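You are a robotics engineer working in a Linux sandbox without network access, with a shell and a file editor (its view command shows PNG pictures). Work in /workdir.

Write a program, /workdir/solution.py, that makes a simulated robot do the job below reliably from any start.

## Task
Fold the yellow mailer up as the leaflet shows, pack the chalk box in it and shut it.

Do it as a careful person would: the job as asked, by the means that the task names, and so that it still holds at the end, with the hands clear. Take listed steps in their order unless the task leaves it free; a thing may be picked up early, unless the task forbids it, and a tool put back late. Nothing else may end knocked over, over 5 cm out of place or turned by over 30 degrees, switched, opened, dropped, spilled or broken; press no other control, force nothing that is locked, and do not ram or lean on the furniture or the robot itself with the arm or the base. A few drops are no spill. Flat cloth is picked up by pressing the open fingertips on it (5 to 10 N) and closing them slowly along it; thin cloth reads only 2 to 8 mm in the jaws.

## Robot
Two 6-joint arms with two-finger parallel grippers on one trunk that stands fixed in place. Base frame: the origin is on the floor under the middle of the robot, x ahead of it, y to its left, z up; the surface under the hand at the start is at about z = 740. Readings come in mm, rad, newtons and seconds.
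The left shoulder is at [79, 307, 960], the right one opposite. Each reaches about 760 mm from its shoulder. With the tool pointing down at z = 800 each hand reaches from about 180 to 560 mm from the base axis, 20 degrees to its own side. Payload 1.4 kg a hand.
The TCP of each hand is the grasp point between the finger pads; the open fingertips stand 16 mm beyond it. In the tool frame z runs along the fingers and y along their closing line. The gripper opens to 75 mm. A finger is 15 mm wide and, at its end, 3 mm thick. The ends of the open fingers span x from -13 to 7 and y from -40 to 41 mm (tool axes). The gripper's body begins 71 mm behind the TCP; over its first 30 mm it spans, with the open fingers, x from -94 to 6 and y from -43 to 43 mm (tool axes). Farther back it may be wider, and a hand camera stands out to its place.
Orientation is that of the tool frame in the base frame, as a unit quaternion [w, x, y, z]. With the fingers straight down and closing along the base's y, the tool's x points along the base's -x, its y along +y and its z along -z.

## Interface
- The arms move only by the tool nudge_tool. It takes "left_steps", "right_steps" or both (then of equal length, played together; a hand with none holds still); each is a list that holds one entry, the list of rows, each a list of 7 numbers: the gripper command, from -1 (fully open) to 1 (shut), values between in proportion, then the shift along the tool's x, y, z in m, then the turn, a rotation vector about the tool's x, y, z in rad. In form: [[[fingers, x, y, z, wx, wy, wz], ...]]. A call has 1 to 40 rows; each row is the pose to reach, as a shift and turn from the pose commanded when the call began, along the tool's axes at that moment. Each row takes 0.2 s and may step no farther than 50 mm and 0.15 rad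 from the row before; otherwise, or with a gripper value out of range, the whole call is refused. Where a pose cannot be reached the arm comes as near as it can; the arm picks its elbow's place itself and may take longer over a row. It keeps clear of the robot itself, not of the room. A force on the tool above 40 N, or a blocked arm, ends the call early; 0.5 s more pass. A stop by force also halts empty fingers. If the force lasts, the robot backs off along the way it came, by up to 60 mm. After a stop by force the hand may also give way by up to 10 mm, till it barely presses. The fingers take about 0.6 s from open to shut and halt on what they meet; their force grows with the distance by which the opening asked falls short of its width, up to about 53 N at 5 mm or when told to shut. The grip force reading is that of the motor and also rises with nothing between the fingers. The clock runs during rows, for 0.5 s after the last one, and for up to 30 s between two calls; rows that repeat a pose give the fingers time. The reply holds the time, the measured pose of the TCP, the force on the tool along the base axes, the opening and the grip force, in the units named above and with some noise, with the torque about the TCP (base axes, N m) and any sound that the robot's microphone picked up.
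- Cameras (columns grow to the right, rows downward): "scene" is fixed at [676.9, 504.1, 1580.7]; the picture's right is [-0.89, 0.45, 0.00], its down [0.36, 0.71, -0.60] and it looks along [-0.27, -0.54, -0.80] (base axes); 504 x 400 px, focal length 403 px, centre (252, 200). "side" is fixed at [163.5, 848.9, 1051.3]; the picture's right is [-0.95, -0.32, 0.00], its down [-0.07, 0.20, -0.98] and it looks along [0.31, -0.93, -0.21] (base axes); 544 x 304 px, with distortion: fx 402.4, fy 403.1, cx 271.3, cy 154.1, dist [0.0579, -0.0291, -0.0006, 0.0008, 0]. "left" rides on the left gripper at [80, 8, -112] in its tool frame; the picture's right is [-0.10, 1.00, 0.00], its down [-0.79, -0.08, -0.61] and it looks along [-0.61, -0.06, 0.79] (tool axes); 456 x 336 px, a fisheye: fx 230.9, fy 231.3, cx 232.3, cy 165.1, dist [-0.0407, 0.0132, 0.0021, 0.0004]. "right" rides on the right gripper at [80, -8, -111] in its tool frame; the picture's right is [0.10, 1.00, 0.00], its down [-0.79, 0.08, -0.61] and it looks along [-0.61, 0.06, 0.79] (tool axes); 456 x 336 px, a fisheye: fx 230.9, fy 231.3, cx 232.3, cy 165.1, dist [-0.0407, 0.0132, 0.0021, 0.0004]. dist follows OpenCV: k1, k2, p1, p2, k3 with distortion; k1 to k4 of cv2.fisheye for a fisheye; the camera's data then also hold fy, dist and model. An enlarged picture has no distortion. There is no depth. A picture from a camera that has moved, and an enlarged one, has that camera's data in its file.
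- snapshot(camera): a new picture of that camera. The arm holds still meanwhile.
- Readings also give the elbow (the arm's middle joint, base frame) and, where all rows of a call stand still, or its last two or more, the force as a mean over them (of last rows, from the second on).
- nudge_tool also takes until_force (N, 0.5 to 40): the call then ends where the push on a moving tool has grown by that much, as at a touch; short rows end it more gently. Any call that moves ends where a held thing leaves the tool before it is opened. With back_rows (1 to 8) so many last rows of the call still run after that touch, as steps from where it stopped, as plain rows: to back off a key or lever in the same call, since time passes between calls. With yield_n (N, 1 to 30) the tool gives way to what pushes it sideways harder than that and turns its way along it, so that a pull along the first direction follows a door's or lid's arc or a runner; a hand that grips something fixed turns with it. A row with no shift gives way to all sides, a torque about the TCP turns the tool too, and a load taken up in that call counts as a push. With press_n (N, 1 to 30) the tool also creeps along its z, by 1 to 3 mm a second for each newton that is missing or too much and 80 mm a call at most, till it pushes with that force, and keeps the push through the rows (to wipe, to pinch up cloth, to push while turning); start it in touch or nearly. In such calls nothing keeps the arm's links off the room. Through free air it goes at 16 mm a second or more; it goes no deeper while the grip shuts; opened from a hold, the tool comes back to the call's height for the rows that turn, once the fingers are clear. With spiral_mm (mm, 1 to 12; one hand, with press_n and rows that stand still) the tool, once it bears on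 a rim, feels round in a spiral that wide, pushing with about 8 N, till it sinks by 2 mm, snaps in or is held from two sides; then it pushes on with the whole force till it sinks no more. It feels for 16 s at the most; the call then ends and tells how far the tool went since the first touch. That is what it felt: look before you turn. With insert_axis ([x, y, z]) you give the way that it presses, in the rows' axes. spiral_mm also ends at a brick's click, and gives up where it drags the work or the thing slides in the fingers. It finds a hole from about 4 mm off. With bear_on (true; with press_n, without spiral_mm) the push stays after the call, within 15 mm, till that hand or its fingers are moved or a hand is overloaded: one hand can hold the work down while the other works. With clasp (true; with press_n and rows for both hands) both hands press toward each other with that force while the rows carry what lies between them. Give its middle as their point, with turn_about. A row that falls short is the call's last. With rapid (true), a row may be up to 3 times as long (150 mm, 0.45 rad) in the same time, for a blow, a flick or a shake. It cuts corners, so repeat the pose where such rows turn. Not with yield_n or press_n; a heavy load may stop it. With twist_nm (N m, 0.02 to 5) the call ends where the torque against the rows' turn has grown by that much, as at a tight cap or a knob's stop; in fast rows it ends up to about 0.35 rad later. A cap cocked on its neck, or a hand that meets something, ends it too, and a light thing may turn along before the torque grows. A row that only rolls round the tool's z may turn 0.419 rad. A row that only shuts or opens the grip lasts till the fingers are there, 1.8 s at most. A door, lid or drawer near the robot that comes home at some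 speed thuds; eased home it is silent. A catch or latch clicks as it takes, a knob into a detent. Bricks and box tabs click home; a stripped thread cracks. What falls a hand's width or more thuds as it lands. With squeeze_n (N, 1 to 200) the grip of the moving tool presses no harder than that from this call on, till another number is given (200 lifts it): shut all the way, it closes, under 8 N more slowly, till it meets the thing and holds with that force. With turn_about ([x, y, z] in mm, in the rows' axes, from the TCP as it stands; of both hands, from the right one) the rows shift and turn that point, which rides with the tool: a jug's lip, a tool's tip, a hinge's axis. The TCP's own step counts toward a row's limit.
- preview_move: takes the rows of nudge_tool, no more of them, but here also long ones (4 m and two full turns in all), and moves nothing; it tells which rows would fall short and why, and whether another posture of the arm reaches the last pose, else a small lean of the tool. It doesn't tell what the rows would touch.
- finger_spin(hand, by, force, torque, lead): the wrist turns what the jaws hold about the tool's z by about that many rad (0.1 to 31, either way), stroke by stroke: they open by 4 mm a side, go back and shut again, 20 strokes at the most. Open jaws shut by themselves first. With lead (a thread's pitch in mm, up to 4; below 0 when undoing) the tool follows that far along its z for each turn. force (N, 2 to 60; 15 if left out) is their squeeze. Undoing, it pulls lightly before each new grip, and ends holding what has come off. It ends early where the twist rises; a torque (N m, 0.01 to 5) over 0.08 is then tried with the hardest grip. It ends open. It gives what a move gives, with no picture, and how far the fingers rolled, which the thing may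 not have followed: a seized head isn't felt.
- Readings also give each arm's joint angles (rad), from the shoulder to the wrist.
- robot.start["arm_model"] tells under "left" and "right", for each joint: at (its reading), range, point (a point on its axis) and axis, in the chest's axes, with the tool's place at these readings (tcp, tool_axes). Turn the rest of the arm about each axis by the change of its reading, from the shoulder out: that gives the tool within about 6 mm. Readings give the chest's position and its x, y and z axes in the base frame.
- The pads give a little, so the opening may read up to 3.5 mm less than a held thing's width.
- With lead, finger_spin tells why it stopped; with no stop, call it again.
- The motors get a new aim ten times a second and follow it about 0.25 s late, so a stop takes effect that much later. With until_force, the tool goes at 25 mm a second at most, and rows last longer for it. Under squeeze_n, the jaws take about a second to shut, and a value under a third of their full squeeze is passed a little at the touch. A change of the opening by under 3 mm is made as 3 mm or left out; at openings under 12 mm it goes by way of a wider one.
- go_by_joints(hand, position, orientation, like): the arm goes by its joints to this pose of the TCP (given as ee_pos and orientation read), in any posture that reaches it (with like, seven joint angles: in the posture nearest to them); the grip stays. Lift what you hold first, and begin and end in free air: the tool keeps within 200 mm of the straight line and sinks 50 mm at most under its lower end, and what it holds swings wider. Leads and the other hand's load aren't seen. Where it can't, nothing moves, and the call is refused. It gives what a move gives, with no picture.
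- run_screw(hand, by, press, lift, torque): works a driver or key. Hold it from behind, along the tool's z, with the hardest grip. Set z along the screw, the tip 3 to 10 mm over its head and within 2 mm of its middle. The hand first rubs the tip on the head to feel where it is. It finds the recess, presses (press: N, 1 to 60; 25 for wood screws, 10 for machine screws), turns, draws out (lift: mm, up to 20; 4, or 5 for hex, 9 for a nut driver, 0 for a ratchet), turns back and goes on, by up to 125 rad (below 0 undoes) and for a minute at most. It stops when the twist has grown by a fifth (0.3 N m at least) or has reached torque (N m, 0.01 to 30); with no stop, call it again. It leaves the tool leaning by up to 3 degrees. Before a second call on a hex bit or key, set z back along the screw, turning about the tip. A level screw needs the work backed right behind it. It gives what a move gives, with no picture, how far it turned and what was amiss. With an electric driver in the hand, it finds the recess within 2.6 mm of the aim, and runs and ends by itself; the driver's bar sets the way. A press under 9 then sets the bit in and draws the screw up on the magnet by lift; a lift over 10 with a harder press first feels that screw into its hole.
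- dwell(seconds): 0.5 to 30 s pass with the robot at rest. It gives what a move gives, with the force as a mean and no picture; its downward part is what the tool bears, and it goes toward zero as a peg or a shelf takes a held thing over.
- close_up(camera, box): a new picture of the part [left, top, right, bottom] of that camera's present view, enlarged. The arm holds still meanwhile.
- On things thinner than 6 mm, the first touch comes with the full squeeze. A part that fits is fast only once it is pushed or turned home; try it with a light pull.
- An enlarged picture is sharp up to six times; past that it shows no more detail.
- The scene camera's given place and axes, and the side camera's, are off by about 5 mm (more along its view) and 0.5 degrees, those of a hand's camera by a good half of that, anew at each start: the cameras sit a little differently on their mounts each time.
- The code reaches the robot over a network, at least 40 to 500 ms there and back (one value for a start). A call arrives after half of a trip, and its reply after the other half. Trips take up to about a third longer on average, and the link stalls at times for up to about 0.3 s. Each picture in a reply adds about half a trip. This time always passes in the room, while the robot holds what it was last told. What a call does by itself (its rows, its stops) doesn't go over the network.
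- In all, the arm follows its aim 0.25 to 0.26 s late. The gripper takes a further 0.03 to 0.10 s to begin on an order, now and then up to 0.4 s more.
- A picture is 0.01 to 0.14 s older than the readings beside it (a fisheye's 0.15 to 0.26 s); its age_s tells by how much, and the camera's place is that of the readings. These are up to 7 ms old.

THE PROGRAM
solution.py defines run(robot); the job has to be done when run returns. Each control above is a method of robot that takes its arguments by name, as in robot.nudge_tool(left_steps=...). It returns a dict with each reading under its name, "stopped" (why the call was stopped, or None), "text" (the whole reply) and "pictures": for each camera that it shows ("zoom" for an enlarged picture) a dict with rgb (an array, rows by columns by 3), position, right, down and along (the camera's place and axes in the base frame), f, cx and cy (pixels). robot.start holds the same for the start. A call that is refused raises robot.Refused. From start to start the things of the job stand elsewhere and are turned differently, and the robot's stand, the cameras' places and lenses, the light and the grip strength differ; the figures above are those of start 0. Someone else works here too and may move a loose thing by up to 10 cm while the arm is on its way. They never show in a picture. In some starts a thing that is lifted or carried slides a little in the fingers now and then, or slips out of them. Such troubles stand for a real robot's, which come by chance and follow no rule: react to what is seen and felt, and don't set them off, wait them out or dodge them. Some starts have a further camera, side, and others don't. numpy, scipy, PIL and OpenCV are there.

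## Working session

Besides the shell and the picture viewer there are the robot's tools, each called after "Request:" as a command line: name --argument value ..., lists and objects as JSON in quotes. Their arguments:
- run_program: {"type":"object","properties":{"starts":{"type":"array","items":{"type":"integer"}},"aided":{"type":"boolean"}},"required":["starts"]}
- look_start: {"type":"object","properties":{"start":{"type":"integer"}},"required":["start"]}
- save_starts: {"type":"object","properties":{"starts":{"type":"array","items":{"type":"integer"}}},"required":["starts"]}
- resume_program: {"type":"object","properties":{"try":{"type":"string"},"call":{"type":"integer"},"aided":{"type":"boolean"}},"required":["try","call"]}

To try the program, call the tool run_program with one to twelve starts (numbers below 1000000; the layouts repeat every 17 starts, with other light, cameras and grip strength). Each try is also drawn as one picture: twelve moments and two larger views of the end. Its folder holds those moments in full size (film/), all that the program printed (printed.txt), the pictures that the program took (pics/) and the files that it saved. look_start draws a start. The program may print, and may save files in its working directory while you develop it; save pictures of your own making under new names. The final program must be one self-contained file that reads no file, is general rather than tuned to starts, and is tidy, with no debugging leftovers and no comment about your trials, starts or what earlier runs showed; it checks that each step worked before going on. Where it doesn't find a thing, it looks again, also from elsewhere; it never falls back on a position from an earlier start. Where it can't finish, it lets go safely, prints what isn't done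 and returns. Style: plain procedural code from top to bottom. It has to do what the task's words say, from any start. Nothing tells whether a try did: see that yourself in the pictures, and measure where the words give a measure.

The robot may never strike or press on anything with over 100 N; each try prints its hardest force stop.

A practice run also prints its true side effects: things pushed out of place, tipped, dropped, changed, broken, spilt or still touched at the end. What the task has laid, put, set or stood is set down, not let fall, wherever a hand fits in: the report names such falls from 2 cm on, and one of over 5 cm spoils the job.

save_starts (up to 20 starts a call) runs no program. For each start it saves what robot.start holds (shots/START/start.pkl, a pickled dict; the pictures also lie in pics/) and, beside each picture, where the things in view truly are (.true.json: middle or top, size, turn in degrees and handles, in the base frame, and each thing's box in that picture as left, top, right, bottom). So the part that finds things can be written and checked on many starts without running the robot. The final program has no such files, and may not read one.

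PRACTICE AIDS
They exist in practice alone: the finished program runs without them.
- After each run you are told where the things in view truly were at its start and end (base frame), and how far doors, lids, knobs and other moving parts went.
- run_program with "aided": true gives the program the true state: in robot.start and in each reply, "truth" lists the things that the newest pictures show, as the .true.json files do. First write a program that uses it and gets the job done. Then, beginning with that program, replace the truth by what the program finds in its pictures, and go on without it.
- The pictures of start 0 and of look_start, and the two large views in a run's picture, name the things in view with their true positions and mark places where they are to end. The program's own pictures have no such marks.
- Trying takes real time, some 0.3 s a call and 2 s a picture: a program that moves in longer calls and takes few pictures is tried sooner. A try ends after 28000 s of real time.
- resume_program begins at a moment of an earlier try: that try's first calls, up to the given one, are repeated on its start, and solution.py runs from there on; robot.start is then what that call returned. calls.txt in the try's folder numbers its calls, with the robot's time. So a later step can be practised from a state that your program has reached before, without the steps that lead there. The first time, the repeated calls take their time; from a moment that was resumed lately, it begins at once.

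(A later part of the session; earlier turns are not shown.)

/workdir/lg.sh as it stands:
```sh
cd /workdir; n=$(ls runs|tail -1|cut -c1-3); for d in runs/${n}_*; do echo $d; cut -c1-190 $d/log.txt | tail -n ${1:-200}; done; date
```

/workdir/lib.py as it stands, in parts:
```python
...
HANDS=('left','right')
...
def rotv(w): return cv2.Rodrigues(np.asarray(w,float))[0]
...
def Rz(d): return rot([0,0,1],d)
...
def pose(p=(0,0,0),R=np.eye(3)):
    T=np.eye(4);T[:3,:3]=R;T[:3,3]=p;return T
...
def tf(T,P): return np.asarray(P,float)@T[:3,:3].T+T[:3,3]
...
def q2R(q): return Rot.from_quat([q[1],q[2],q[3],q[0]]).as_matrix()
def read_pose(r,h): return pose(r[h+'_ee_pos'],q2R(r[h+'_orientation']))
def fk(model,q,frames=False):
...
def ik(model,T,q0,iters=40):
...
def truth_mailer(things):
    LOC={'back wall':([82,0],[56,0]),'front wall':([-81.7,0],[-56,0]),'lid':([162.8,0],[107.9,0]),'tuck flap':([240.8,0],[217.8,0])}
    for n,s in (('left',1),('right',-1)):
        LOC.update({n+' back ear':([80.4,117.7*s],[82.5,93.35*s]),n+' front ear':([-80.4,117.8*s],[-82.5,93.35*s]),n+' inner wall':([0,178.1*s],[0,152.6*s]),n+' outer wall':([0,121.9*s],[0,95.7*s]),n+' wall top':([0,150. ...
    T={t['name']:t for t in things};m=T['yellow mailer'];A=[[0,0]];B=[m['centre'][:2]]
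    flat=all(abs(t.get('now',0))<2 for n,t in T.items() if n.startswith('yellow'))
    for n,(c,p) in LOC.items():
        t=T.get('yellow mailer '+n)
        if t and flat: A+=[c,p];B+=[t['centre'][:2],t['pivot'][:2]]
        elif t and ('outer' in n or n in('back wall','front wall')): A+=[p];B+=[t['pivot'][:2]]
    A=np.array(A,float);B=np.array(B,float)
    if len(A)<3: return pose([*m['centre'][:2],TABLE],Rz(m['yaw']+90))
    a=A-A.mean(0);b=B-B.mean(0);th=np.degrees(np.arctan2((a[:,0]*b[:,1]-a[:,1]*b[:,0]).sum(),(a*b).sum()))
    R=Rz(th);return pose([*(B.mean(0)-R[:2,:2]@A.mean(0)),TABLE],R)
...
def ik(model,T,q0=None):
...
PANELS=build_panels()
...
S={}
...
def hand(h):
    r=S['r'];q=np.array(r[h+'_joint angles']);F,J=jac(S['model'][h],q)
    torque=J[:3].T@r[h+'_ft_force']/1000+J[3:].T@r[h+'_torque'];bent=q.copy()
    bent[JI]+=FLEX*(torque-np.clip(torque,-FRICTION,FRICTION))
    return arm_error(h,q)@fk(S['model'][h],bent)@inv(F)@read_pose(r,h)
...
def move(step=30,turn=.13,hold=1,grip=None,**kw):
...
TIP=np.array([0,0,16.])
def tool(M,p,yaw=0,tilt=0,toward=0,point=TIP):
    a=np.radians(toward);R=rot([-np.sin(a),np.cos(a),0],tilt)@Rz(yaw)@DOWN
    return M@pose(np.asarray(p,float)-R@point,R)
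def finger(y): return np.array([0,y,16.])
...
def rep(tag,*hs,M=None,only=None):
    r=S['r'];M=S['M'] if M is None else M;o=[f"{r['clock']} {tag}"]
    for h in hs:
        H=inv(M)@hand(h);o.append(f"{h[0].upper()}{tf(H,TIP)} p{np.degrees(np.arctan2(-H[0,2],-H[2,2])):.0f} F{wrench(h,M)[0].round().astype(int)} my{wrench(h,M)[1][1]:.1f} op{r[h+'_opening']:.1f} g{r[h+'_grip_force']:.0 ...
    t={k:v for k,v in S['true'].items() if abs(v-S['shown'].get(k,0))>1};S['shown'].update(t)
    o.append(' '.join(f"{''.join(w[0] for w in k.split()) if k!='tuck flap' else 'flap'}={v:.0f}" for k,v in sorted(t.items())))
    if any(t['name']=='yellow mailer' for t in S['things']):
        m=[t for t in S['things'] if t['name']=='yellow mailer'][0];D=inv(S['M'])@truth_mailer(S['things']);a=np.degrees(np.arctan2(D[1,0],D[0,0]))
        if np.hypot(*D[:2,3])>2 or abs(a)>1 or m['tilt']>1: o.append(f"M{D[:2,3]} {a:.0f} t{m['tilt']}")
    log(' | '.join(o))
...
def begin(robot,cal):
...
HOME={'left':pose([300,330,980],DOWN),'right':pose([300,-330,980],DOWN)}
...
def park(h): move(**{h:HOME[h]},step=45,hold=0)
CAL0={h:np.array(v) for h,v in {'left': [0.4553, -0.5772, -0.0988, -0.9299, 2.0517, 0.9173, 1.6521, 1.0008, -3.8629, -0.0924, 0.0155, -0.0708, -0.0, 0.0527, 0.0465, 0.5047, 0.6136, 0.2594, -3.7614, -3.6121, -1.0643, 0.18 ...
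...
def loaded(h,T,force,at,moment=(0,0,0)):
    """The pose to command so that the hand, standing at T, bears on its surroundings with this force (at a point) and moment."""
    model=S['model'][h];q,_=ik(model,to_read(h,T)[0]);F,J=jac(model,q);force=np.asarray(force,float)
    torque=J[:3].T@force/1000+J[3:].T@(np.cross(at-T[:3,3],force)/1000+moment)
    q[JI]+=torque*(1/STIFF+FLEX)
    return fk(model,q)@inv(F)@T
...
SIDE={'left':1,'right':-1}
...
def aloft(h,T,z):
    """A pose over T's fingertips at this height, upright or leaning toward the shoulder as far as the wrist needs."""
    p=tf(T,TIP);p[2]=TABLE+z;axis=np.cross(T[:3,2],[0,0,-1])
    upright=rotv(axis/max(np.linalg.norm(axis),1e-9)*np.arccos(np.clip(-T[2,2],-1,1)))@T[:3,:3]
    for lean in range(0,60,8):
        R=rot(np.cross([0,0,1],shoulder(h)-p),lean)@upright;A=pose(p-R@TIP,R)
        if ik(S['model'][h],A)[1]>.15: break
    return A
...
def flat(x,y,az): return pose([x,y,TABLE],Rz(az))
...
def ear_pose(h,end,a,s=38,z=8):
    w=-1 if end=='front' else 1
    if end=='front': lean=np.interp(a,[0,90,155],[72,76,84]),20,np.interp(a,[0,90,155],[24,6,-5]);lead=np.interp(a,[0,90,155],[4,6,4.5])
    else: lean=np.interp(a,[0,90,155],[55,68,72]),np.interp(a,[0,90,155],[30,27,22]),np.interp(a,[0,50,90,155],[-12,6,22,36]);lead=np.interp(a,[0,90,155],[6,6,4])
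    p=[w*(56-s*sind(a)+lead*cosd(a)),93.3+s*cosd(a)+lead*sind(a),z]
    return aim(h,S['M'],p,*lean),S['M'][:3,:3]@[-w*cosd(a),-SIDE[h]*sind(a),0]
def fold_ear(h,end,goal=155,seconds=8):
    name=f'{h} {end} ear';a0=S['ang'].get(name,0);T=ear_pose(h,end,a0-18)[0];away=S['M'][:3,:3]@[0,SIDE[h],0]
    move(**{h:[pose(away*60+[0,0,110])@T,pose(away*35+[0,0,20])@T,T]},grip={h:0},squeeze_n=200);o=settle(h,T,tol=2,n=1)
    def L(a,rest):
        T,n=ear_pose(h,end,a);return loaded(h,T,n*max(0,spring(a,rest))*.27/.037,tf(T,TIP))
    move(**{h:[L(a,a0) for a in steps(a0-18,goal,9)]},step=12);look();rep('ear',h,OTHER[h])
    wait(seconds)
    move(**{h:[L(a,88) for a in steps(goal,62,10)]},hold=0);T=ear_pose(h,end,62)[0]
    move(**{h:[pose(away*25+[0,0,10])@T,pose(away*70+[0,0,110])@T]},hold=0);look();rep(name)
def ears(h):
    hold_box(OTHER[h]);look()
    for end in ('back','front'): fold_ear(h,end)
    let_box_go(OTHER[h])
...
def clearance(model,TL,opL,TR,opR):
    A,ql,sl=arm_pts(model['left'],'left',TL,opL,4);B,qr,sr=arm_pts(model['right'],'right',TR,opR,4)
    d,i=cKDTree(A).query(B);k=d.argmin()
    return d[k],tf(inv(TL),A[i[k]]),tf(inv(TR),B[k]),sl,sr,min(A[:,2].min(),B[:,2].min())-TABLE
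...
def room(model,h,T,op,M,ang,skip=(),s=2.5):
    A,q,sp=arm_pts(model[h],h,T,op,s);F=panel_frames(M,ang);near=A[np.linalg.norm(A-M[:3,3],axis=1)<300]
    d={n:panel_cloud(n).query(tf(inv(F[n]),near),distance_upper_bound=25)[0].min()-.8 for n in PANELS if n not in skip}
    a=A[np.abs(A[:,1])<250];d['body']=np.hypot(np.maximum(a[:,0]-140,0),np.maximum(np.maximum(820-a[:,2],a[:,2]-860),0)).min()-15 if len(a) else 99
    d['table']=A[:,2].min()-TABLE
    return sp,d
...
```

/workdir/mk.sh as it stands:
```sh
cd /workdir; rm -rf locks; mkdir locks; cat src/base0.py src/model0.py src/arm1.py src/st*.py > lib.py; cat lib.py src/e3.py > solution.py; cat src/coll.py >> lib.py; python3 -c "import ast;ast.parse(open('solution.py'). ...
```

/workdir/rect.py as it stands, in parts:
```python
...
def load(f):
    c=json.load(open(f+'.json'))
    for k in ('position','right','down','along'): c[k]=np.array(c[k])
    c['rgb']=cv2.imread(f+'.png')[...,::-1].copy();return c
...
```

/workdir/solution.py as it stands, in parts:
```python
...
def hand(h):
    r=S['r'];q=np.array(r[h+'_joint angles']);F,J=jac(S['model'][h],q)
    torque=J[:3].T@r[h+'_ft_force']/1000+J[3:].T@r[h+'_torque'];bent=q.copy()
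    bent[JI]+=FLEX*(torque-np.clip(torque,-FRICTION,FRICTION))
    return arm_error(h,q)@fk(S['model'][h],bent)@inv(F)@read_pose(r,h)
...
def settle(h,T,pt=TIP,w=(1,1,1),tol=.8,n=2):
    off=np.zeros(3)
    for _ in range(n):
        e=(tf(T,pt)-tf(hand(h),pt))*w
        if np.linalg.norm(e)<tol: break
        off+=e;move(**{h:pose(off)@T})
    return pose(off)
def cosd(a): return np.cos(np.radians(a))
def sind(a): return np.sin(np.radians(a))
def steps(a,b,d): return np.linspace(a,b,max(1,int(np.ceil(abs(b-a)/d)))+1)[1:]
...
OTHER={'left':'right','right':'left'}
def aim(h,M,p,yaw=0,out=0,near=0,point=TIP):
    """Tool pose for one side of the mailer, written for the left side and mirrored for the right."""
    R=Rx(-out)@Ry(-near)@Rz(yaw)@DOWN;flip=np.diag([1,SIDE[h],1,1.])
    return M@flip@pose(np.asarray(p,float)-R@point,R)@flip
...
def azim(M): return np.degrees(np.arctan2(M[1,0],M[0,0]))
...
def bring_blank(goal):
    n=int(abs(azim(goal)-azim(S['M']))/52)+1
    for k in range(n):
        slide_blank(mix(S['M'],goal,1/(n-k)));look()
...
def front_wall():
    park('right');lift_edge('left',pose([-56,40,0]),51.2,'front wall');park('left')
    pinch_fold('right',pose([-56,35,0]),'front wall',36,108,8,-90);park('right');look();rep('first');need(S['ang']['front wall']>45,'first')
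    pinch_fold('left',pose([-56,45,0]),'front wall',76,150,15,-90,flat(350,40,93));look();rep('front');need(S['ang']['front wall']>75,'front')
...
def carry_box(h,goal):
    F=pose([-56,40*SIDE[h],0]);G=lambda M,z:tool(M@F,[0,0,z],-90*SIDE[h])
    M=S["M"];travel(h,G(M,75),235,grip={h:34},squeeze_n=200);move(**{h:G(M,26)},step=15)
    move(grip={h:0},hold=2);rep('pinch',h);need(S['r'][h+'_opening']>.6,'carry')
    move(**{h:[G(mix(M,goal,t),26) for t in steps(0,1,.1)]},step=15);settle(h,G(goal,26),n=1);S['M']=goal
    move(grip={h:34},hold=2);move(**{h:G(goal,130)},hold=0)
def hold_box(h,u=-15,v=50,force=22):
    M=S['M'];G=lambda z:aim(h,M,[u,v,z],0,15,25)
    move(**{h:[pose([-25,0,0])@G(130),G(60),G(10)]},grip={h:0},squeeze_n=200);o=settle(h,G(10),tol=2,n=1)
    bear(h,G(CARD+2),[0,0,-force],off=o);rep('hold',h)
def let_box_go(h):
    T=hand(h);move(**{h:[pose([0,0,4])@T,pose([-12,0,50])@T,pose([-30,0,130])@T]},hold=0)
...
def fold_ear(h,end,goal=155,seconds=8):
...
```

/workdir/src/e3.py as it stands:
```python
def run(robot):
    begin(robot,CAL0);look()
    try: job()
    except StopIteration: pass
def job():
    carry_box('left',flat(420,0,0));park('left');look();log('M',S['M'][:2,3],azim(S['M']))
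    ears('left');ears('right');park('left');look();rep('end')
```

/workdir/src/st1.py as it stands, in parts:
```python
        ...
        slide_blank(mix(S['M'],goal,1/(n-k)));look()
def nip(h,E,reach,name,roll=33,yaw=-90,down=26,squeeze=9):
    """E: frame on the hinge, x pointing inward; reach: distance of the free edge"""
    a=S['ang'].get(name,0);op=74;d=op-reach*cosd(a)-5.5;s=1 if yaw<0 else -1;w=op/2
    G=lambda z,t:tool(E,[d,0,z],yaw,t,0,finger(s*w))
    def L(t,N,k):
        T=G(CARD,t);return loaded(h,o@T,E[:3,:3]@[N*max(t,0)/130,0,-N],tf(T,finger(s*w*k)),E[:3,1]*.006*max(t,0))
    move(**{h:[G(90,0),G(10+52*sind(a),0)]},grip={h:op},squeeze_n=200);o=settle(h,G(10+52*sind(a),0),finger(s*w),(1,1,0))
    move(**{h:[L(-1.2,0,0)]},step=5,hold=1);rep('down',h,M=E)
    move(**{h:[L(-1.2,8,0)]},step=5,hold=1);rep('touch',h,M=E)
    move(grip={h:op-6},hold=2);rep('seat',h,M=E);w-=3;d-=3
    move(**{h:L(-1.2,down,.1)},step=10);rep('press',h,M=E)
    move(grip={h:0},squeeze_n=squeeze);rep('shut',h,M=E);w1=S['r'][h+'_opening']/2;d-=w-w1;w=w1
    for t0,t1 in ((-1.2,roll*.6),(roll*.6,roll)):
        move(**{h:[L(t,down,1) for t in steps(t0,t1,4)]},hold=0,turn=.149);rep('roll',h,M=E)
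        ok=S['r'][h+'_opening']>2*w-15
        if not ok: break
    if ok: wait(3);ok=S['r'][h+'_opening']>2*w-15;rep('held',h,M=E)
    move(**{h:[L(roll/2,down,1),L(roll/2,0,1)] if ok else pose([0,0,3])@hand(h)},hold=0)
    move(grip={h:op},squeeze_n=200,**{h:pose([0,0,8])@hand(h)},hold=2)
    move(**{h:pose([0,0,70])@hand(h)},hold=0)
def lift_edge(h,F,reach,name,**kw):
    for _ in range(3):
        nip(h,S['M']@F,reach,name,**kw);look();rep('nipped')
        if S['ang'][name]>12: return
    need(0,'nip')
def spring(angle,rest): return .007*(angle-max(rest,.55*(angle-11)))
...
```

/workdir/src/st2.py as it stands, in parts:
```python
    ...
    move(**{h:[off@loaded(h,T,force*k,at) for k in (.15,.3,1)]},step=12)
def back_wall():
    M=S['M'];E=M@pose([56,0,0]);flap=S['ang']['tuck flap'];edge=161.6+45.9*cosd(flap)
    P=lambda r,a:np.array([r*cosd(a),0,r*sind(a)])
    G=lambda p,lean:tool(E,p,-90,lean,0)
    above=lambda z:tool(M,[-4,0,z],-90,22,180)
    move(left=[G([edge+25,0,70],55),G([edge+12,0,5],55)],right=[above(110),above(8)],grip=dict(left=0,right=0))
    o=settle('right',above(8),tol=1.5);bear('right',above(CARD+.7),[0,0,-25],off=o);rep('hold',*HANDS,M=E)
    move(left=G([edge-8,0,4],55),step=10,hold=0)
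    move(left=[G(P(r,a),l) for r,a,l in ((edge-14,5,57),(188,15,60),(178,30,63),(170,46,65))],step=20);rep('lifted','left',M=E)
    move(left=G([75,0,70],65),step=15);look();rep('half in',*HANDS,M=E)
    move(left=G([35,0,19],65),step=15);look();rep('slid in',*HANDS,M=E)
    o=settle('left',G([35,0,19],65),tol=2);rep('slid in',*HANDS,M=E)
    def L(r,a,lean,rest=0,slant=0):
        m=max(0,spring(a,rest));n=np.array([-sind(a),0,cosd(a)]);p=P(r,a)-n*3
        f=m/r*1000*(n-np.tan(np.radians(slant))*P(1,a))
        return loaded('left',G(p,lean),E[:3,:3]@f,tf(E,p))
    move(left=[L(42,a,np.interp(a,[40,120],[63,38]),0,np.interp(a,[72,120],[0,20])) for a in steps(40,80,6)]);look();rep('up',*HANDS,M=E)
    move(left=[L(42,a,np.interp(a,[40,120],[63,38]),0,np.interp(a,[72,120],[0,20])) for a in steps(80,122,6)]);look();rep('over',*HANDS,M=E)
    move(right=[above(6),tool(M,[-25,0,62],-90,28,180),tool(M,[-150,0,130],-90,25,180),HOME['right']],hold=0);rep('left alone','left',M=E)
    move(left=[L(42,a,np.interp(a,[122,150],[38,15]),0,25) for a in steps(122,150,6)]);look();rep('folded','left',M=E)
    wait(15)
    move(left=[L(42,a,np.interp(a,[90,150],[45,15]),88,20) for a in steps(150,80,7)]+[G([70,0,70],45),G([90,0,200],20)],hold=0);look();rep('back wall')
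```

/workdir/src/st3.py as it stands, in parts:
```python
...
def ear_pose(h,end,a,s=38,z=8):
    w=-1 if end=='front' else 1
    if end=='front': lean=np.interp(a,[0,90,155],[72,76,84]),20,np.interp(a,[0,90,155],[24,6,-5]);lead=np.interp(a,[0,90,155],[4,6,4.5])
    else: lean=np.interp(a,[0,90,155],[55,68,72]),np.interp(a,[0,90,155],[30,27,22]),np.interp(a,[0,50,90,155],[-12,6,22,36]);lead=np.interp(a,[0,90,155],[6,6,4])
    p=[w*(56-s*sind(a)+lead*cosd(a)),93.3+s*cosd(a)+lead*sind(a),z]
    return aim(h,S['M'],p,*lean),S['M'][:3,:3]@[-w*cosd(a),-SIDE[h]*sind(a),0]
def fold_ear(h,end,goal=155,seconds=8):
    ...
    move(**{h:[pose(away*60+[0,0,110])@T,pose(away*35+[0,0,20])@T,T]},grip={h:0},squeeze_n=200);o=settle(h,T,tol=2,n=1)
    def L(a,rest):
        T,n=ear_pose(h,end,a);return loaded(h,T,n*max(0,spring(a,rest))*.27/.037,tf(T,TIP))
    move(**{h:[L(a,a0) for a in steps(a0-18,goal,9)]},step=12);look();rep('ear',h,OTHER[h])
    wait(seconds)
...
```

```bash
cd /workdir; sh lg.sh; tail -n 30 runs/032_start0/calls.txt | cut -c1-150; ls runs/032_start0 runs/032_start0/film pics | head -60; cat d1.py
```

```text
runs/032_start0
resumed /workdir/runs/029_start0/hist.pkl
207.5 pinch | L[-55.7  40.   27.2] p-0 F[0 1 0] my-0.0 op1.4 g53 | bw=90 fw=90 | M[2.  0.1] 0 t0
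M [416.7   0. ] -0.29841281999488256
229.9 hold | R[-21.3 -52.8  -1.5] p-25 F[ 0  0 24] my-0.1 op0.0 g36 | 
UNREACH left -0.15
NOTE left ['ow 8: joint 4 at its end (1 is at the shoulder); short by 10.0 mm and 0.035 rad)']
UNREACH left -2.34
FAILED reach
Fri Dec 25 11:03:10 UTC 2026
70 163.9 s snapshot
71 165.8 s nudge_tool
72 165.9 s snapshot
73 167.1 s nudge_tool
74 168.1 s nudge_tool
75 170.5 s nudge_tool
76 170.7 s snapshot
77 173.1 s nudge_tool
78 173.2 s snapshot
79 178.2 s nudge_tool
80 180.2 s nudge_tool
81 180.3 s snapshot
82 196.0 s dwell
83 200.7 s nudge_tool
84 200.8 s snapshot
85 204.4 s nudge_tool
86 206.0 s nudge_tool
87 207.5 s nudge_tool
88 212.4 s nudge_tool
89 213.5 s nudge_tool
90 214.9 s nudge_tool
91 216.3 s nudge_tool
92 219.7 s nudge_tool
93 219.8 s snapshot
94 223.9 s nudge_tool
95 225.0 s nudge_tool
96 226.6 s nudge_tool
97 229.9 s nudge_tool
98 230.1 s snapshot
99 232.4 s nudge_tool
pics:
blank3.png
m1.png
m2.png
scenes_a.png
scenes_b.png
top_a.png
top_b.png

runs/032_start0:
calls.txt
film
film.png
hist.pkl
log.txt
pics
printed.txt
solution.py

runs/032_start0/film:
00_196s.png
01_196s.png
02_201s.png
03_201s.png
04_212s.png
05_212s.png
06_220s.png
07_220s.png
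08_230s.png
09_230s.png
10_232s.png
11_232s.png
exec(open('lib.py').read())
model=pickle.load(open('shots/0/start.pkl','rb'))['arm_model'];S.update(model=model,cal=CAL0)
P=finger_pts(0,1)
for xc in (420,):
  M=flat(xc,0,0);ang={'front':89,'back':90,'lid':2,'flap':18}
  H=aim('right',M,[-15,50,1.6],0,15,25);HL=loaded('right',H,[0,0,-22],tf(H,TIP));print('hold',show(model,'right',H,0,M,ang),'|',room(model,'right',HL,0,M,ang)[1]['body'])
  for e,w in(('front',-1),('back',1)):
    for a in(90,125,155):
        S['M']=np.eye(4);X=tf(ear_pose('left',e,a)[0],P);du=-w*(X[:,0]-56*w);dv=X[:,1]-93.3;s=np.hypot(du,dv);top=np.interp(s,[0,25.5,50.5,50.6],[51,49,35,0]);k=X[:,2]<top
        an=np.degrees(np.arctan2(du,dv)+.8/s)[k];i=an.argmax()
        S['M']=M;T=ear_pose('left',e,a)[0]
        print(xc,e,a,(round(an[i]),round(s[k][i]),round(X[k][i,2])),show(model,'left',T,0,M,{**ang,'left back ear':90,'left front ear':-10,f'left {e} ear':a},other=H),round(clearance(model,T,0,HL,0)[0]))
```

View /workdir/start0/pics/000_scene.png

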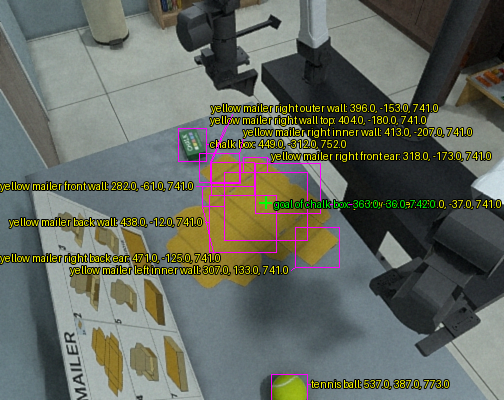

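View /workdir/runs/032_start0/film/11_232s.png

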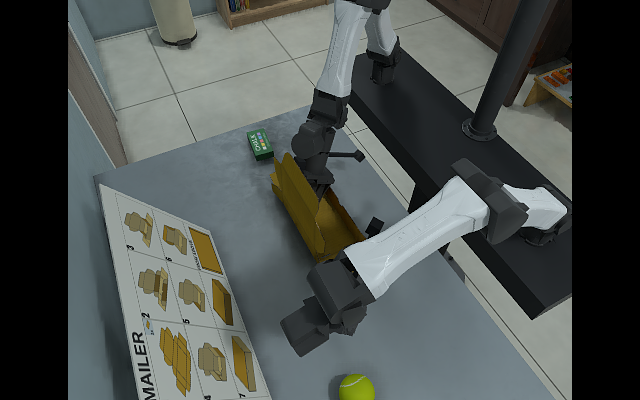

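```bash
cd /workdir; ls -l --time-style=full-iso runs/005_start0 runs/005_start9 | head -40; ls -l --time-style=full-iso runs/005_start0/pics | sed -n '2p;$p'; cat runs/005_start0/printed.txt | head; head -c 600 src/e1.py
```

```text
runs/005_start0:
total 30964
-rw-r--r-- 1 agent agent 15159624 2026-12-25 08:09:40.834490577 +0000 cal.pkl
-rw-r--r-- 1 agent agent 15183036 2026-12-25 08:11:36.054489457 +0000 cal_fit.pkl
-rw-r--r-- 1 agent agent     1191 1970-01-01 00:00:00.000000000 +0000 calls.txt
drwxr-xr-x 2 agent agent     4096 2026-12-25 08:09:56.146490429 +0000 film
-rw-r--r-- 1 agent agent  1337507 1970-01-01 00:00:00.000000000 +0000 film.png
drwxr-xr-x 2 agent agent     4096 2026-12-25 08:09:35.906811828 +0000 pics
-rw-r--r-- 1 agent agent        0 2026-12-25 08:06:59.347786266 +0000 printed.txt
-rw-r--r-- 1 agent agent     5304 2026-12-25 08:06:58.029444997 +0000 solution.py

runs/005_start9:
total 30856
-rw-r--r-- 1 agent agent 15159634 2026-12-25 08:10:06.654490326 +0000 cal.pkl
-rw-r--r-- 1 agent agent 15183046 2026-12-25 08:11:31.746489499 +0000 cal_fit.pkl
-rw-r--r-- 1 agent agent     1199 1970-01-01 00:00:00.000000000 +0000 calls.txt
drwxr-xr-x 2 agent agent     4096 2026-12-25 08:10:21.390490183 +0000 film
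-rw-r--r-- 1 agent agent  1228409 1970-01-01 00:00:00.000000000 +0000 film.png
drwxr-xr-x 2 agent agent     4096 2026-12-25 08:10:02.223645235 +0000 pics
-rw-r--r-- 1 agent agent        0 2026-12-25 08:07:00.463911658 +0000 printed.txt
-rw-r--r-- 1 agent agent     5304 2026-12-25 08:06:59.153213705 +0000 solution.py
-rw-r--r-- 1 agent agent    270 1970-01-01 00:00:00.000000000 +0000 000_left.json
-rw-r--r-- 1 agent agent 203618 1970-01-01 00:00:00.000000000 +0000 072_right.png
def run(robot):
    st=robot.start;M=truth_mailer(st['truth']);data=[]
    cmd={h:read_pose(st,h) for h in HANDS};q={h:st[h+'_joint angles'] for h in HANDS}
    def go(h,T,g):
        D=inv(cmd[h])@T;d=D[:3,3];w=logR(D[:3,:3])
        n=int(max(np.linalg.norm(d)/30,np.linalg.norm(w)/0.12,1))+1
        rows=[[g,*(d*k/n/1000),*(w*k/n)] for k in list(range(1,n+1))+[n]*2]
        r=robot.nudge_tool(**{h+'_steps':[[list(map(float,x)) for x in rows]]})
        cmd[h]=T;q[h]=r[h+'_joint angles']
        if any('reach' in k for k in r): print('short',h);cmd[h]=read_pose(r,h)
        return r
    rng=n
```

```bash
cd /workdir
cat > dry.py <<'E'
exec(open('lib.py').read())
import sys
st=pickle.load(open('shots/0/start.pkl','rb'));model=st['arm_model']
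class Mock:
    def __init__(s): s.T={h:HOME[h].copy() for h in HANDS};s.op={h:75. for h in HANDS};s.t=0;s.n=0;s.cards=False;s.skip=()
    def read(s):
        r=dict(clock=round(s.t,1),stopped=None)
        for h in HANDS:
            q=Rot.from_matrix(s.T[h][:3,:3]).as_quat()
            r.update({h+'_ee_pos':s.T[h][:3,3],h+'_orientation':q[[3,0,1,2]],h+'_joint angles':ik(model[h],s.T[h])[0],h+'_ft_force':np.zeros(3),h+'_torque':np.zeros(3),h+'_opening':max(1.5,s.op[h]),h+'_grip_force':0})
        return r
    def nudge_tool(s,**kw):
        T0={h:s.T[h].copy() for h in HANDS};R={h:kw[h+'_steps'][0] for h in HANDS if h+'_steps' in kw};n=len(list(R.values())[0]);w={}
        def low(k,v): w[k]=min(w.get(k,1e9),v)
        for i in range(n):
            for h in R: x=R[h][i];s.T[h]=T0[h]@pose(np.array(x[1:4])*1000,rotv(x[4:]));s.op[h]=(1-x[0])*37.5
            if i%2 and i<n-1: continue
            for h in R:
                if s.cards: sp,d=room(model,h,s.T[h],s.op[h],S['M'],{SHORT(k):v for k,v in S['ang'].items()},s.skip,4)
                else: sp,d=room(model,h,s.T[h],s.op[h],S['M'],{},list(PANELS),6)
                low(h[0]+'spare',sp*100)
                for k,v in d.items(): low(h[0]+':'+k,v)
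            low('arms',clearance(model,s.T['left'],s.op['left'],s.T['right'],s.op['right'])[0])
        s.t+=n*.2+.7;s.n+=1
        bad={k:round(v) for k,v in w.items() if v<(50 if k=='arms' else 8 if 'spare' in k else -99 if 'table' in k else 10 if 'body' in k else 3)}
        f=sys._getframe(2)
        if bad: print(f'{f.f_code.co_name}:{f.f_lineno}',bad)
        return s.read()
    def dwell(s,seconds): s.t+=seconds;return s.read()
def SHORT(k): return 'flap' if k=='tuck flap' else k.replace('lid wing','wing').replace('wall top','top').replace(' wall','')
def keep(r): pass
def rep(*a,**k): pass
def look(): return S['M']
def snap(c): pass
def log(*a): print(*a)
def need(ok,what):
    if not ok: print('need',what)
def dry(M,ang):
    m=Mock();S.update(robot=m,st=st,r=m.read(),model=model,cal={h:np.zeros(24) for h in HANDS},cmd={h:HOME[h] for h in HANDS},grip={h:75. for h in HANDS},M=M,ang=ang);return m
E
python3 - <<'E'
import re
s=open('/workdir/src/st3.py').read()
s=s.replace("np.interp(a,[0,50,90,155],[-12,6,22,36])","np.interp(a,[0,50,90,155],[6,12,22,36])")
s=s.replace("move(**{h:[pose(away*60+[0,0,110])@T,pose(away*35+[0,0,20])@T,T]},grip={h:0},squeeze_n=200)","move(**{h:[aloft(h,pose(away*60)@T,110),pose(away*35+[0,0,20])@T,T]},grip={h:0},squeeze_n=200)")
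s=s.replace("pose(away*70+[0,0,110])@T]},hold=0)","aloft(h,pose(away*70)@T,110)]},hold=0)")
open('/workdir/src/st3.py','w').write(s)
E
sh mk.sh; cat > d2.py <<'E'
exec(open('dry.py').read())
for xc in (400,420):
    print(xc);m=dry(flat(xc,0,0),{'front wall':90,'back wall':90})
    ears('left');ears('right');print(m.t)
E
time python3 d2.py
```

```text
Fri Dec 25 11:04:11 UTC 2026
400
let_box_go:402 {'r:body': 4}
let_box_go:402 {'l:body': 4}
104.80000000000003
420
105.00000000000003
real	0m35.688s
user	0m35.106s
sys	0m0.447s
```

```bash
cd /workdir; cat > src/e3.py <<'E'
def run(robot):
    begin(robot,CAL0);look()
    try: job()
    except StopIteration: pass
def job():
    ears('left');ears('right');park('left');look();rep('end')
E
sh mk.sh
```

```text
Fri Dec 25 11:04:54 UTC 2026
```

Request:
resume_program --try "runs/032_start0" --call 92 --aided true

```text
start 0: the program ran to its end; ended at 339 s after 43 calls; force stops 0; side effects: none; picture: runs/033_start0/film.png
truly, at the start (base frame, mm): yellow mailer middle [360.0, -37.0, 741.0], turned -73.0 degrees; chalk box middle [449.0, -312.0, 752.0], turned -96.0 degrees; yellow mailer inside top [363.0, -36.0, 742.0], turned -73.0 degrees; yellow mailer right front ear middle [318.0, -173.0, 741.0], turned to -0.0 degrees (shut 90.0, open 0.0); bed knob middle [284.0, 565.0, 753.0], turned 90.0 degrees; yellow mailer right inner wall middle [413.0, -207.0, 741.0], turned to 0.0 degrees (shut 90.0, open 0.0); yellow mailer right wall top middle [404.0, -180.0, 741.0], turned to 0.0 degrees (shut 90.0, open 0.0); yellow mailer right outer wall middle [396.0, -153.0, 741.0], turned to 0.0 degrees (shut 90.0, open 0.0); bed knob middle [324.0, 615.0, 753.0], turned 90.0 degrees;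 yellow mailer front wall middle [282.0, -61.0, 741.0], turned to 0.0 degrees (shut 90.0, open 0.0); tennis ball middle [537.0, 387.0, 773.0], turned 82.0 degrees; yellow mailer right back ear middle [471.0, -125.0, 741.0], turned to 0.0 degrees (shut 90.0, open 0.0); crown board middle [474.0, 575.0, 744.0], turned -89.0 degrees; shelf divider middle [314.0, 690.0, 767.0], turned -85.0 degrees; yellow mailer back wall middle [438.0, -12.0, 741.0], turned to -0.0 degrees (shut 90.0, open 0.0); yellow mailer left inner wall middle [307.0, 133.0, 741.0], turned to 0.0 degrees (shut 90.0, open 0.0)
truly, at the end (base frame, mm): yellow mailer middle [417.0, 0.0, 741.0], turned -90.0 degrees; chalk box middle [449.0, -312.0, 752.0], turned -96.0 degrees; yellow mailer inside top [421.0, 0.0, 742.0], turned -90.0 degrees; yellow mailer right inner wall middle [416.0, -178.0, 741.0], turned to -0.0 degrees (shut 90.0, open 0.0); yellow mailer right wall top middle [416.0, -150.0, 741.0], turned to 0.0 degrees (shut 90.0, open 0.0); yellow mailer right front ear middle [376.0, -88.0, 771.0], turned to 102.9 degrees (shut 90.0, open 0.0); yellow mailer right outer wall middle [416.0, -122.0, 741.0], turned to 0.0 degrees (shut 90.0, open 0.0); yellow mailer right lid wing middle [511.0, -107.0, 843.0], turned to 0.2 degrees (shut 90.0, open 0.0); yellow mailer right back ear middle [459.0, -89.0, 773.0], turned to 100.7 degrees (shut 90.0, open 0.0); yellow mailer front wall middle [353.0, 0.0, 766.0], turned to 73.2 degrees (shut 90.0, open 0.0); yellow mailer lid middle [511.0, 0.0, 841.0], turned to 1.6 degrees (shut 90.0, open 0.0); yellow mailer back wall middle [482.0, 0.0, 765.0], turned to 68.2 degrees (shut 90.0, open 0.0); yellow mailer tuck flap middle [531.0, 0.0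, 915.0], turned to 17.5 degrees (shut 90.0, open 0.0); yellow mailer left front ear middle [377.0, 91.0, 771.0], turned to 96.3 degrees (shut 90.0, open 0.0); yellow mailer left back ear middle [460.0, 88.0, 773.0], turned to 102.7 degrees (shut 90.0, open 0.0); yellow mailer left inner wall middle [417.0, 178.0, 741.0], turned to -0.0 degrees (shut 90.0, open 0.0)
truly, parts that move: yellow mailer right front ear turns from 90 (shut) to 0 (open) degrees: -0 at the start, -9.5 to 172 on the way, 102.9 at the end; yellow mailer right inner wall turns from 90 (shut) to 0 (open) degrees: 0 at the start, 0 to 0 on the way, -0 at the end; yellow mailer right wall top turns from 90 (shut) to 0 (open) degrees: 0 at the start, 0 to 0 on the way, 0 at the end; yellow mailer right outer wall turns from 90 (shut) to 0 (open) degrees: 0 at the start, 0 to 0 on the way, 0 at the end; yellow mailer front wall turns from 90 (shut) to 0 (open) degrees: 0 at the start, 0 to 90.6 on the way, 73.2 at the end; yellow mailer right back ear turns from 90 (shut) to 0 (open) degrees: 0 at the start, -10.7 to 168.5 on the way, 100.7 at the end; yellow mailer back wall turns from 90 (shut) to 0 (open) degrees: -0 at the start, -0 to 90.7 on the way, 68.2 at the end; yellow mailer left inner wall turns from 90 (shut) to 0 (open) degrees: 0 at the start, 0 to 0 on the way, -0 at the end
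```

```bash
cd /workdir; sh lg.sh
```

```text
runs/033_start0
resumed /workdir/runs/032_start0/hist.pkl
230.0 hold | R[-21.2 -51.6  -0.4] p-25 F[-1  1 24] my-0.0 op0.0 g36 | 
239.8 ear | L[58.6 54.8 31.7] p-44 F[-2  1  3] my0.0 op0.0 g36 | R[-20.1 -51.5   0.1] p-25 F[ 1  0 24] my-0.0 op0.0 g36 | bw=70 lbe=172
253.4 left back ear | lbe=103
262.1 ear | L[-52.   58.9  10. ] p9 F[0 1 0] my-0.0 op0.0 g36 | R[-20.7 -51.1   0. ] p-25 F[ 0  1 25] my-0.1 op0.0 g36 | fw=71 lfe=172
275.6 left front ear | fw=73 lfe=103
287.0 hold | L[-16.9  52.1   5.7] p-26 F[ 0  0 24] my-0.1 op0.0 g37 | lfe=99
297.8 ear | R[ 59.2 -53.   33.9] p-44 F[-1 -2  0] my-0.0 op0.0 g36 | L[-17.3  51.8   5.5] p-26 F[ 0 -1 24] my-0.2 op0.0 g37 | bw=68 rbe=168
311.4 right back ear | rbe=101
320.3 ear | R[-51.5 -57.5  10. ] p8 F[ 3  1 -1] my-0.0 op0.0 g36 | L[-17.3  52.1   5.5] p-26 F[ 0  0 24] my-0.1 op0.0 g38 | fw=70 lfe=96 rfe=172
333.6 right front ear | fw=73 rfe=103
338.5 end | 
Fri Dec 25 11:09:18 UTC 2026
```

```bash
cd /workdir
python3 - <<'E'
s=open('/workdir/src/st1.py').read()
s=s.replace("def nip(h,E,reach,name,roll=33,yaw=-90,down=26,squeeze=9):","def nip(h,E,reach,name,roll=33,yaw=-90,down=26,squeeze=9,stiff=1):")
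s=s.replace("E[:3,:3]@[N*max(t,0)/130,0,-N],tf(T,finger(s*w*k)),E[:3,1]*.006*max(t,0))","E[:3,:3]@[N*max(t,0)/130,0,-N],tf(T,finger(s*w*k)),E[:3,1]*.006*stiff*max(t,0))")
s=s.replace("if S['ang'][name]>12: return","if S['ang'][name]+S['ang'].get(name.replace('inner wall','wall top'),0)*('inner' in name)>12: return")
s+='''def side_nip(h,side):
    s=SIDE[side];lift_edge(h,pose([0,152.6*s,0],Rz(-90*s)),48.6,side+' inner wall',yaw=90*s,roll=42,stiff=.3,down=22,squeeze=8)
'''
open('/workdir/src/st1.py','w').write(s)
s=open('/workdir/src/st2.py').read()
s=s.replace("def back_wall():\n","def back_wall():\n    lift_edge('left',pose([217.6,0,0],Rz(180)),45.9,'tuck flap',yaw=90,roll=30)\n")
open('/workdir/src/st2.py','w').write(s)
s=open('/workdir/src/st3.py').read()
s=s.replace("""    def L(a,rest):
        T,n=ear_pose(h,end,a);return loaded(h,T,n*max(0,spring(a,rest))*.27/.037,tf(T,TIP))
""","""    def L(a,rest):
        T,n=ear_pose(h,end,a);return loaded(h,T,n*max(0,spring(a,rest))*.04/.037,tf(T,TIP))
""")
open('/workdir/src/st3.py','w').write(s)
E
sh mk.sh; cat > d2.py <<'E'
exec(open('dry.py').read())
for xc,az in ((350,25),(350,10),(406,25)):
  for h in HANDS:
    for side in HANDS:
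        s=SIDE[side];E=flat(xc,40,az)@pose([0,152.6*s,0],Rz(-90*s));S.update(model=model,cal=CAL0);o=[]
        for z,t in ((90,0),(1.6,0),(1.6,42)):
            T=tool(E,[17,0,z],90*s,t,0,finger(-s*34));TL=loaded(h,T,E[:3,:3]@[22*t/130,0,-22*(z<9)],tf(T,finger(-s*34)))
            sp,d=room(model,h,TL,70,E,{},list(PANELS),6);o.append(f"{sp:.2f}/{d['body']:.0f}")
        print(xc,az,h,'hand',side,'side',o)
E
time python3 d2.py
```

```text
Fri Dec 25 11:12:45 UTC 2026
350 25 left hand left side ['0.77/88', '0.67/9', '0.76/116']
350 25 left hand right side ['-2.34/156', '-2.22/100', '0.92/62']
350 25 right hand left side ['-2.42/91', '-2.31/29', '0.84/61']
350 25 right hand right side ['0.45/198', '0.80/160', '0.59/113']
350 10 left hand left side ['0.73/110', '0.86/52', '0.77/112']
350 10 left hand right side ['-2.26/146', '-2.15/85', '1.04/56']
350 10 right hand left side ['-2.62/112', '-2.52/51', '0.85/59']
350 10 right hand right side ['0.57/156', '0.91/109', '0.54/110']
406 25 left hand left side ['0.72/121', '0.91/62', '0.61/167']
406 25 left hand right side ['-2.68/162', '-2.57/112', '0.90/117']
406 25 right hand left side ['-2.65/123', '-2.55/54', '0.64/119']
406 25 right hand right side ['0.22/230', '0.59/198', '0.33/127']
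real	0m2.737s
user	0m2.289s
sys	0m0.352s
```

```bash
cd /workdir; cat > src/st4.py <<'E'
def side_wall(h):
    M=S['M'];a0=S['ang'][h+' inner wall'];t0=S['ang'].get(h+' wall top',0);edge=152.6+48.6*cosd(a0+t0);inward=M[:3,:3]@[0,-SIDE[h],0]
    G=lambda v,z,out,near=0,op=0:aim(h,M,[-20,v,z],0,out,near,finger(op/2))
    P=lambda r,a:(95.6+r*cosd(a),r*sind(a))
    start=G(edge+12,5,55)
    move(**{h:[aloft(h,start,120),G(edge+25,50,55),start]},grip={h:0},squeeze_n=200);o=settle(h,start,tol=1.5,n=1)
    move(**{h:o@G(edge-10,4,55)},step=10,hold=0)
    move(**{h:[G(*P(r,a),l) for r,a,l in ((86,10,57),(84,27,60),(80,46,64))]},step=15);look();rep('lifted',h)
    move(**{h:G(*P(44,46),66)},step=15);look();rep('slid in',h)
    def L(T,force): return loaded(h,T,force*inward,tf(T,TIP))
    move(**{h:[L(G(*P(44,a),np.interp(a,[46,87],[66,72]),np.interp(a,[46,87],[0,10])),np.interp(a,[46,87],[.5,2])) for a in steps(46,87,8)]});look();rep('outer up',*HANDS)
    T=G(98.5,44,72,10);o=pose(np.clip(T[:3,3]-hand(h)[:3,3],-12,12))
    move(**{h:o@L(T,2)});look();rep('outer up',*HANDS)
    ops=steps(0,44,8);move(**{h:[o@L(G(98,44,72,10,op),2) for op in ops]},grip={h:ops});look();rep('opened',h)
    for l0,l1 in ((72,40),(40,0)):
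        move(**{h:[o@L(G(97,44,l,np.interp(l,[40,72],[25,10]),44),2) for l in steps(l0,l1,7)]});look();rep('rolled',h)
    move(**{h:o@L(G(97,20,0,25,44),2)},step=8);look();rep('down',h)
    ops=steps(44,4,5);move(**{h:[L(G(96.5,20,0,25,op),0) for op in ops]},grip={h:ops},hold=0)
    move(grip={h:0},hold=3);look();rep('pinched',*HANDS)
    move(grip={h:30},hold=2);move(**{h:pose([-30,0,100])@hand(h)},hold=0);look();rep(h+' side')
E
cat > src/e3.py <<'E'
def run(robot):
    begin(robot,CAL0);look()
    try: job()
    except StopIteration: pass
def job():
    bring_blank(flat(350,40,27));log('M',S['M'][:2,3],azim(S['M']))
    for h in HANDS: park(OTHER[h]);side_nip(h,h)
    bring_blank(flat(350,40,min(84,azim(S['M'])+51.9)));log('M',S['M'][:2,3],azim(S['M']))
    front_wall();back_wall();carry_box('left',flat(420,0,0));park('left');look()
    ears('left');hold_box('left');look()
    for end in ('back','front'): fold_ear('right',end)
    side_wall('right');park('right');let_box_go('left');park('left');hold_box('right');look();side_wall('left');let_box_go('right');park('left');park('right');look();rep('end')
E
sh mk.sh; cat > d2.py <<'E'
exec(open('dry.py').read())
m=dry(flat(420,0,0),{'front wall':90,'back wall':90,'left inner wall':15,'left front ear':90,'left back ear':90,'right front ear':90,'right back ear':90})
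hold_box('right');m.cards=True;m.skip=('left outer','left top','left inner','floor');side_wall('left');print(m.t)
E
time python3 d2.py; grep -n "" runs/029_start0/log.txt | head -20 | cut -c1-150; tail -12 runs/028_start0/solution.py
```

```text
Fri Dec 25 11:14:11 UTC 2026
1:resumed /workdir/runs/028_start0/hist.pkl
2:158.2 hold | L[217.6   1.2   5. ] p55 F[0 1 1] my-0.0 op0.0 g38 | R[-61.3   4.5   0.1] p-22 F[ 0 -1 25] my-0.1 op0.0 g36 | 
3:161.9 lifted | L[122.1   0.5 117.5] p64 F[ 1 -1 -1] my-0.0 op0.0 g38 | bw=33 l=14 flap=26
4:163.8 half in | L[75.9 -2.5 72.6] p66 F[0 0 1] my0.1 op0.0 g38 | R[-60.6   4.6   0.8] p-22 F[ 1 -1 26] my-0.1 op0.0 g36 | bw=20 l=44 flap=22
5:165.8 slid in | L[39.9 -3.1 17.5] p64 F[3 0 1] my0.0 op0.0 g38 | R[-63.2   5.1  -0.3] p-21 F[ 0  0 25] my-0.1 op0.0 g36 | bw=25 l=27
6:168.1 slid in | L[34.8 -0.9 17. ] p63 F[ 2 -1 -3] my0.0 op0.0 g38 | R[-63.    5.   -0.1] p-21 F[ 0  0 26] my-0.1 op0.0 g36 | bw=29
7:170.5 up | L[-1.1  1.3 51.9] p54 F[ 2  0 -2] my0.1 op0.0 g38 | R[-63.1   4.5  -0.2] p-21 F[ 0 -1 26] my-0.0 op0.0 g36 | bw=89 l=24
8:173.1 over | L[-27.6   0.7  35.3] p39 F[2 1 5] my0.1 op0.0 g38 | R[-62.9   4.8  -0.2] p-21 F[ 1 -1 25] my-0.1 op0.0 g36 | bw=126 l=-26 flap=17
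9:178.2 left alone | L[-25.4  -0.1  32.9] p38 F[1 2 4] my0.0 op0.0 g38 | bw=125 l=-2
10:180.2 folded | L[-26.5   1.1  18.2] p13 F[ 1  1 11] my0.0 op0.0 g38 | bw=145 lbe=-7 l=2 rbe=-7
11:200.7 back wall | bw=91 lbe=-11 rbe=-11
    move(left=[L(43,a,np.interp(a,[72,120],[52,38]),0,np.interp(a,[72,120],[10,25])) for a in steps(72,122,6)]);look();rep('over',*HANDS,M=E)
    move(right=[above(6),tool(M,[-35,0,65],-90,28,180),tool(M,[-150,0,130],-90,25,180),HOME['right']],hold=0);rep('left alone','left',M=E)
    move(left=[L(43,a,np.interp(a,[122,150],[38,15]),0,25) for a in steps(122,150,6)]);look();rep('folded','left',M=E)
    wait(15)
    move(left=[L(43,a,np.interp(a,[90,150],[45,15]),88,20) for a in steps(150,80,7)]+[G([70,0,70],45),G([90,0,200],20)],hold=0);look();rep('back wall')
def run(robot):
    begin(robot,CAL0);look()
    try: job()
    except StopIteration: pass
def job():
    front_wall();log('M',S['M'][:2,3],azim(S['M']))
    back_wall()Traceback (most recent call last):
  File "/workdir/d2.py", line 3, in <module>
    hold_box('right');m.cards=True;m.skip=('left outer','left top','left inner','floor');side_wall('left');print(m.t)
                                                                                         ~~~~~~~~~^^^^^^^^
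  File "<string>", line 430, in side_wall
  File "<string>", line 196, in move
  File "<string>", line 19, in nudge_tool
  File "<string>", line 478, in room
    return umr_minimum(a, axis, None, out, keepdims, initial, where)
ValueError: zero-size array to reduction operation minimum which has no identity

real	0m3.765s
user	0m3.437s
sys	0m0.354s
```

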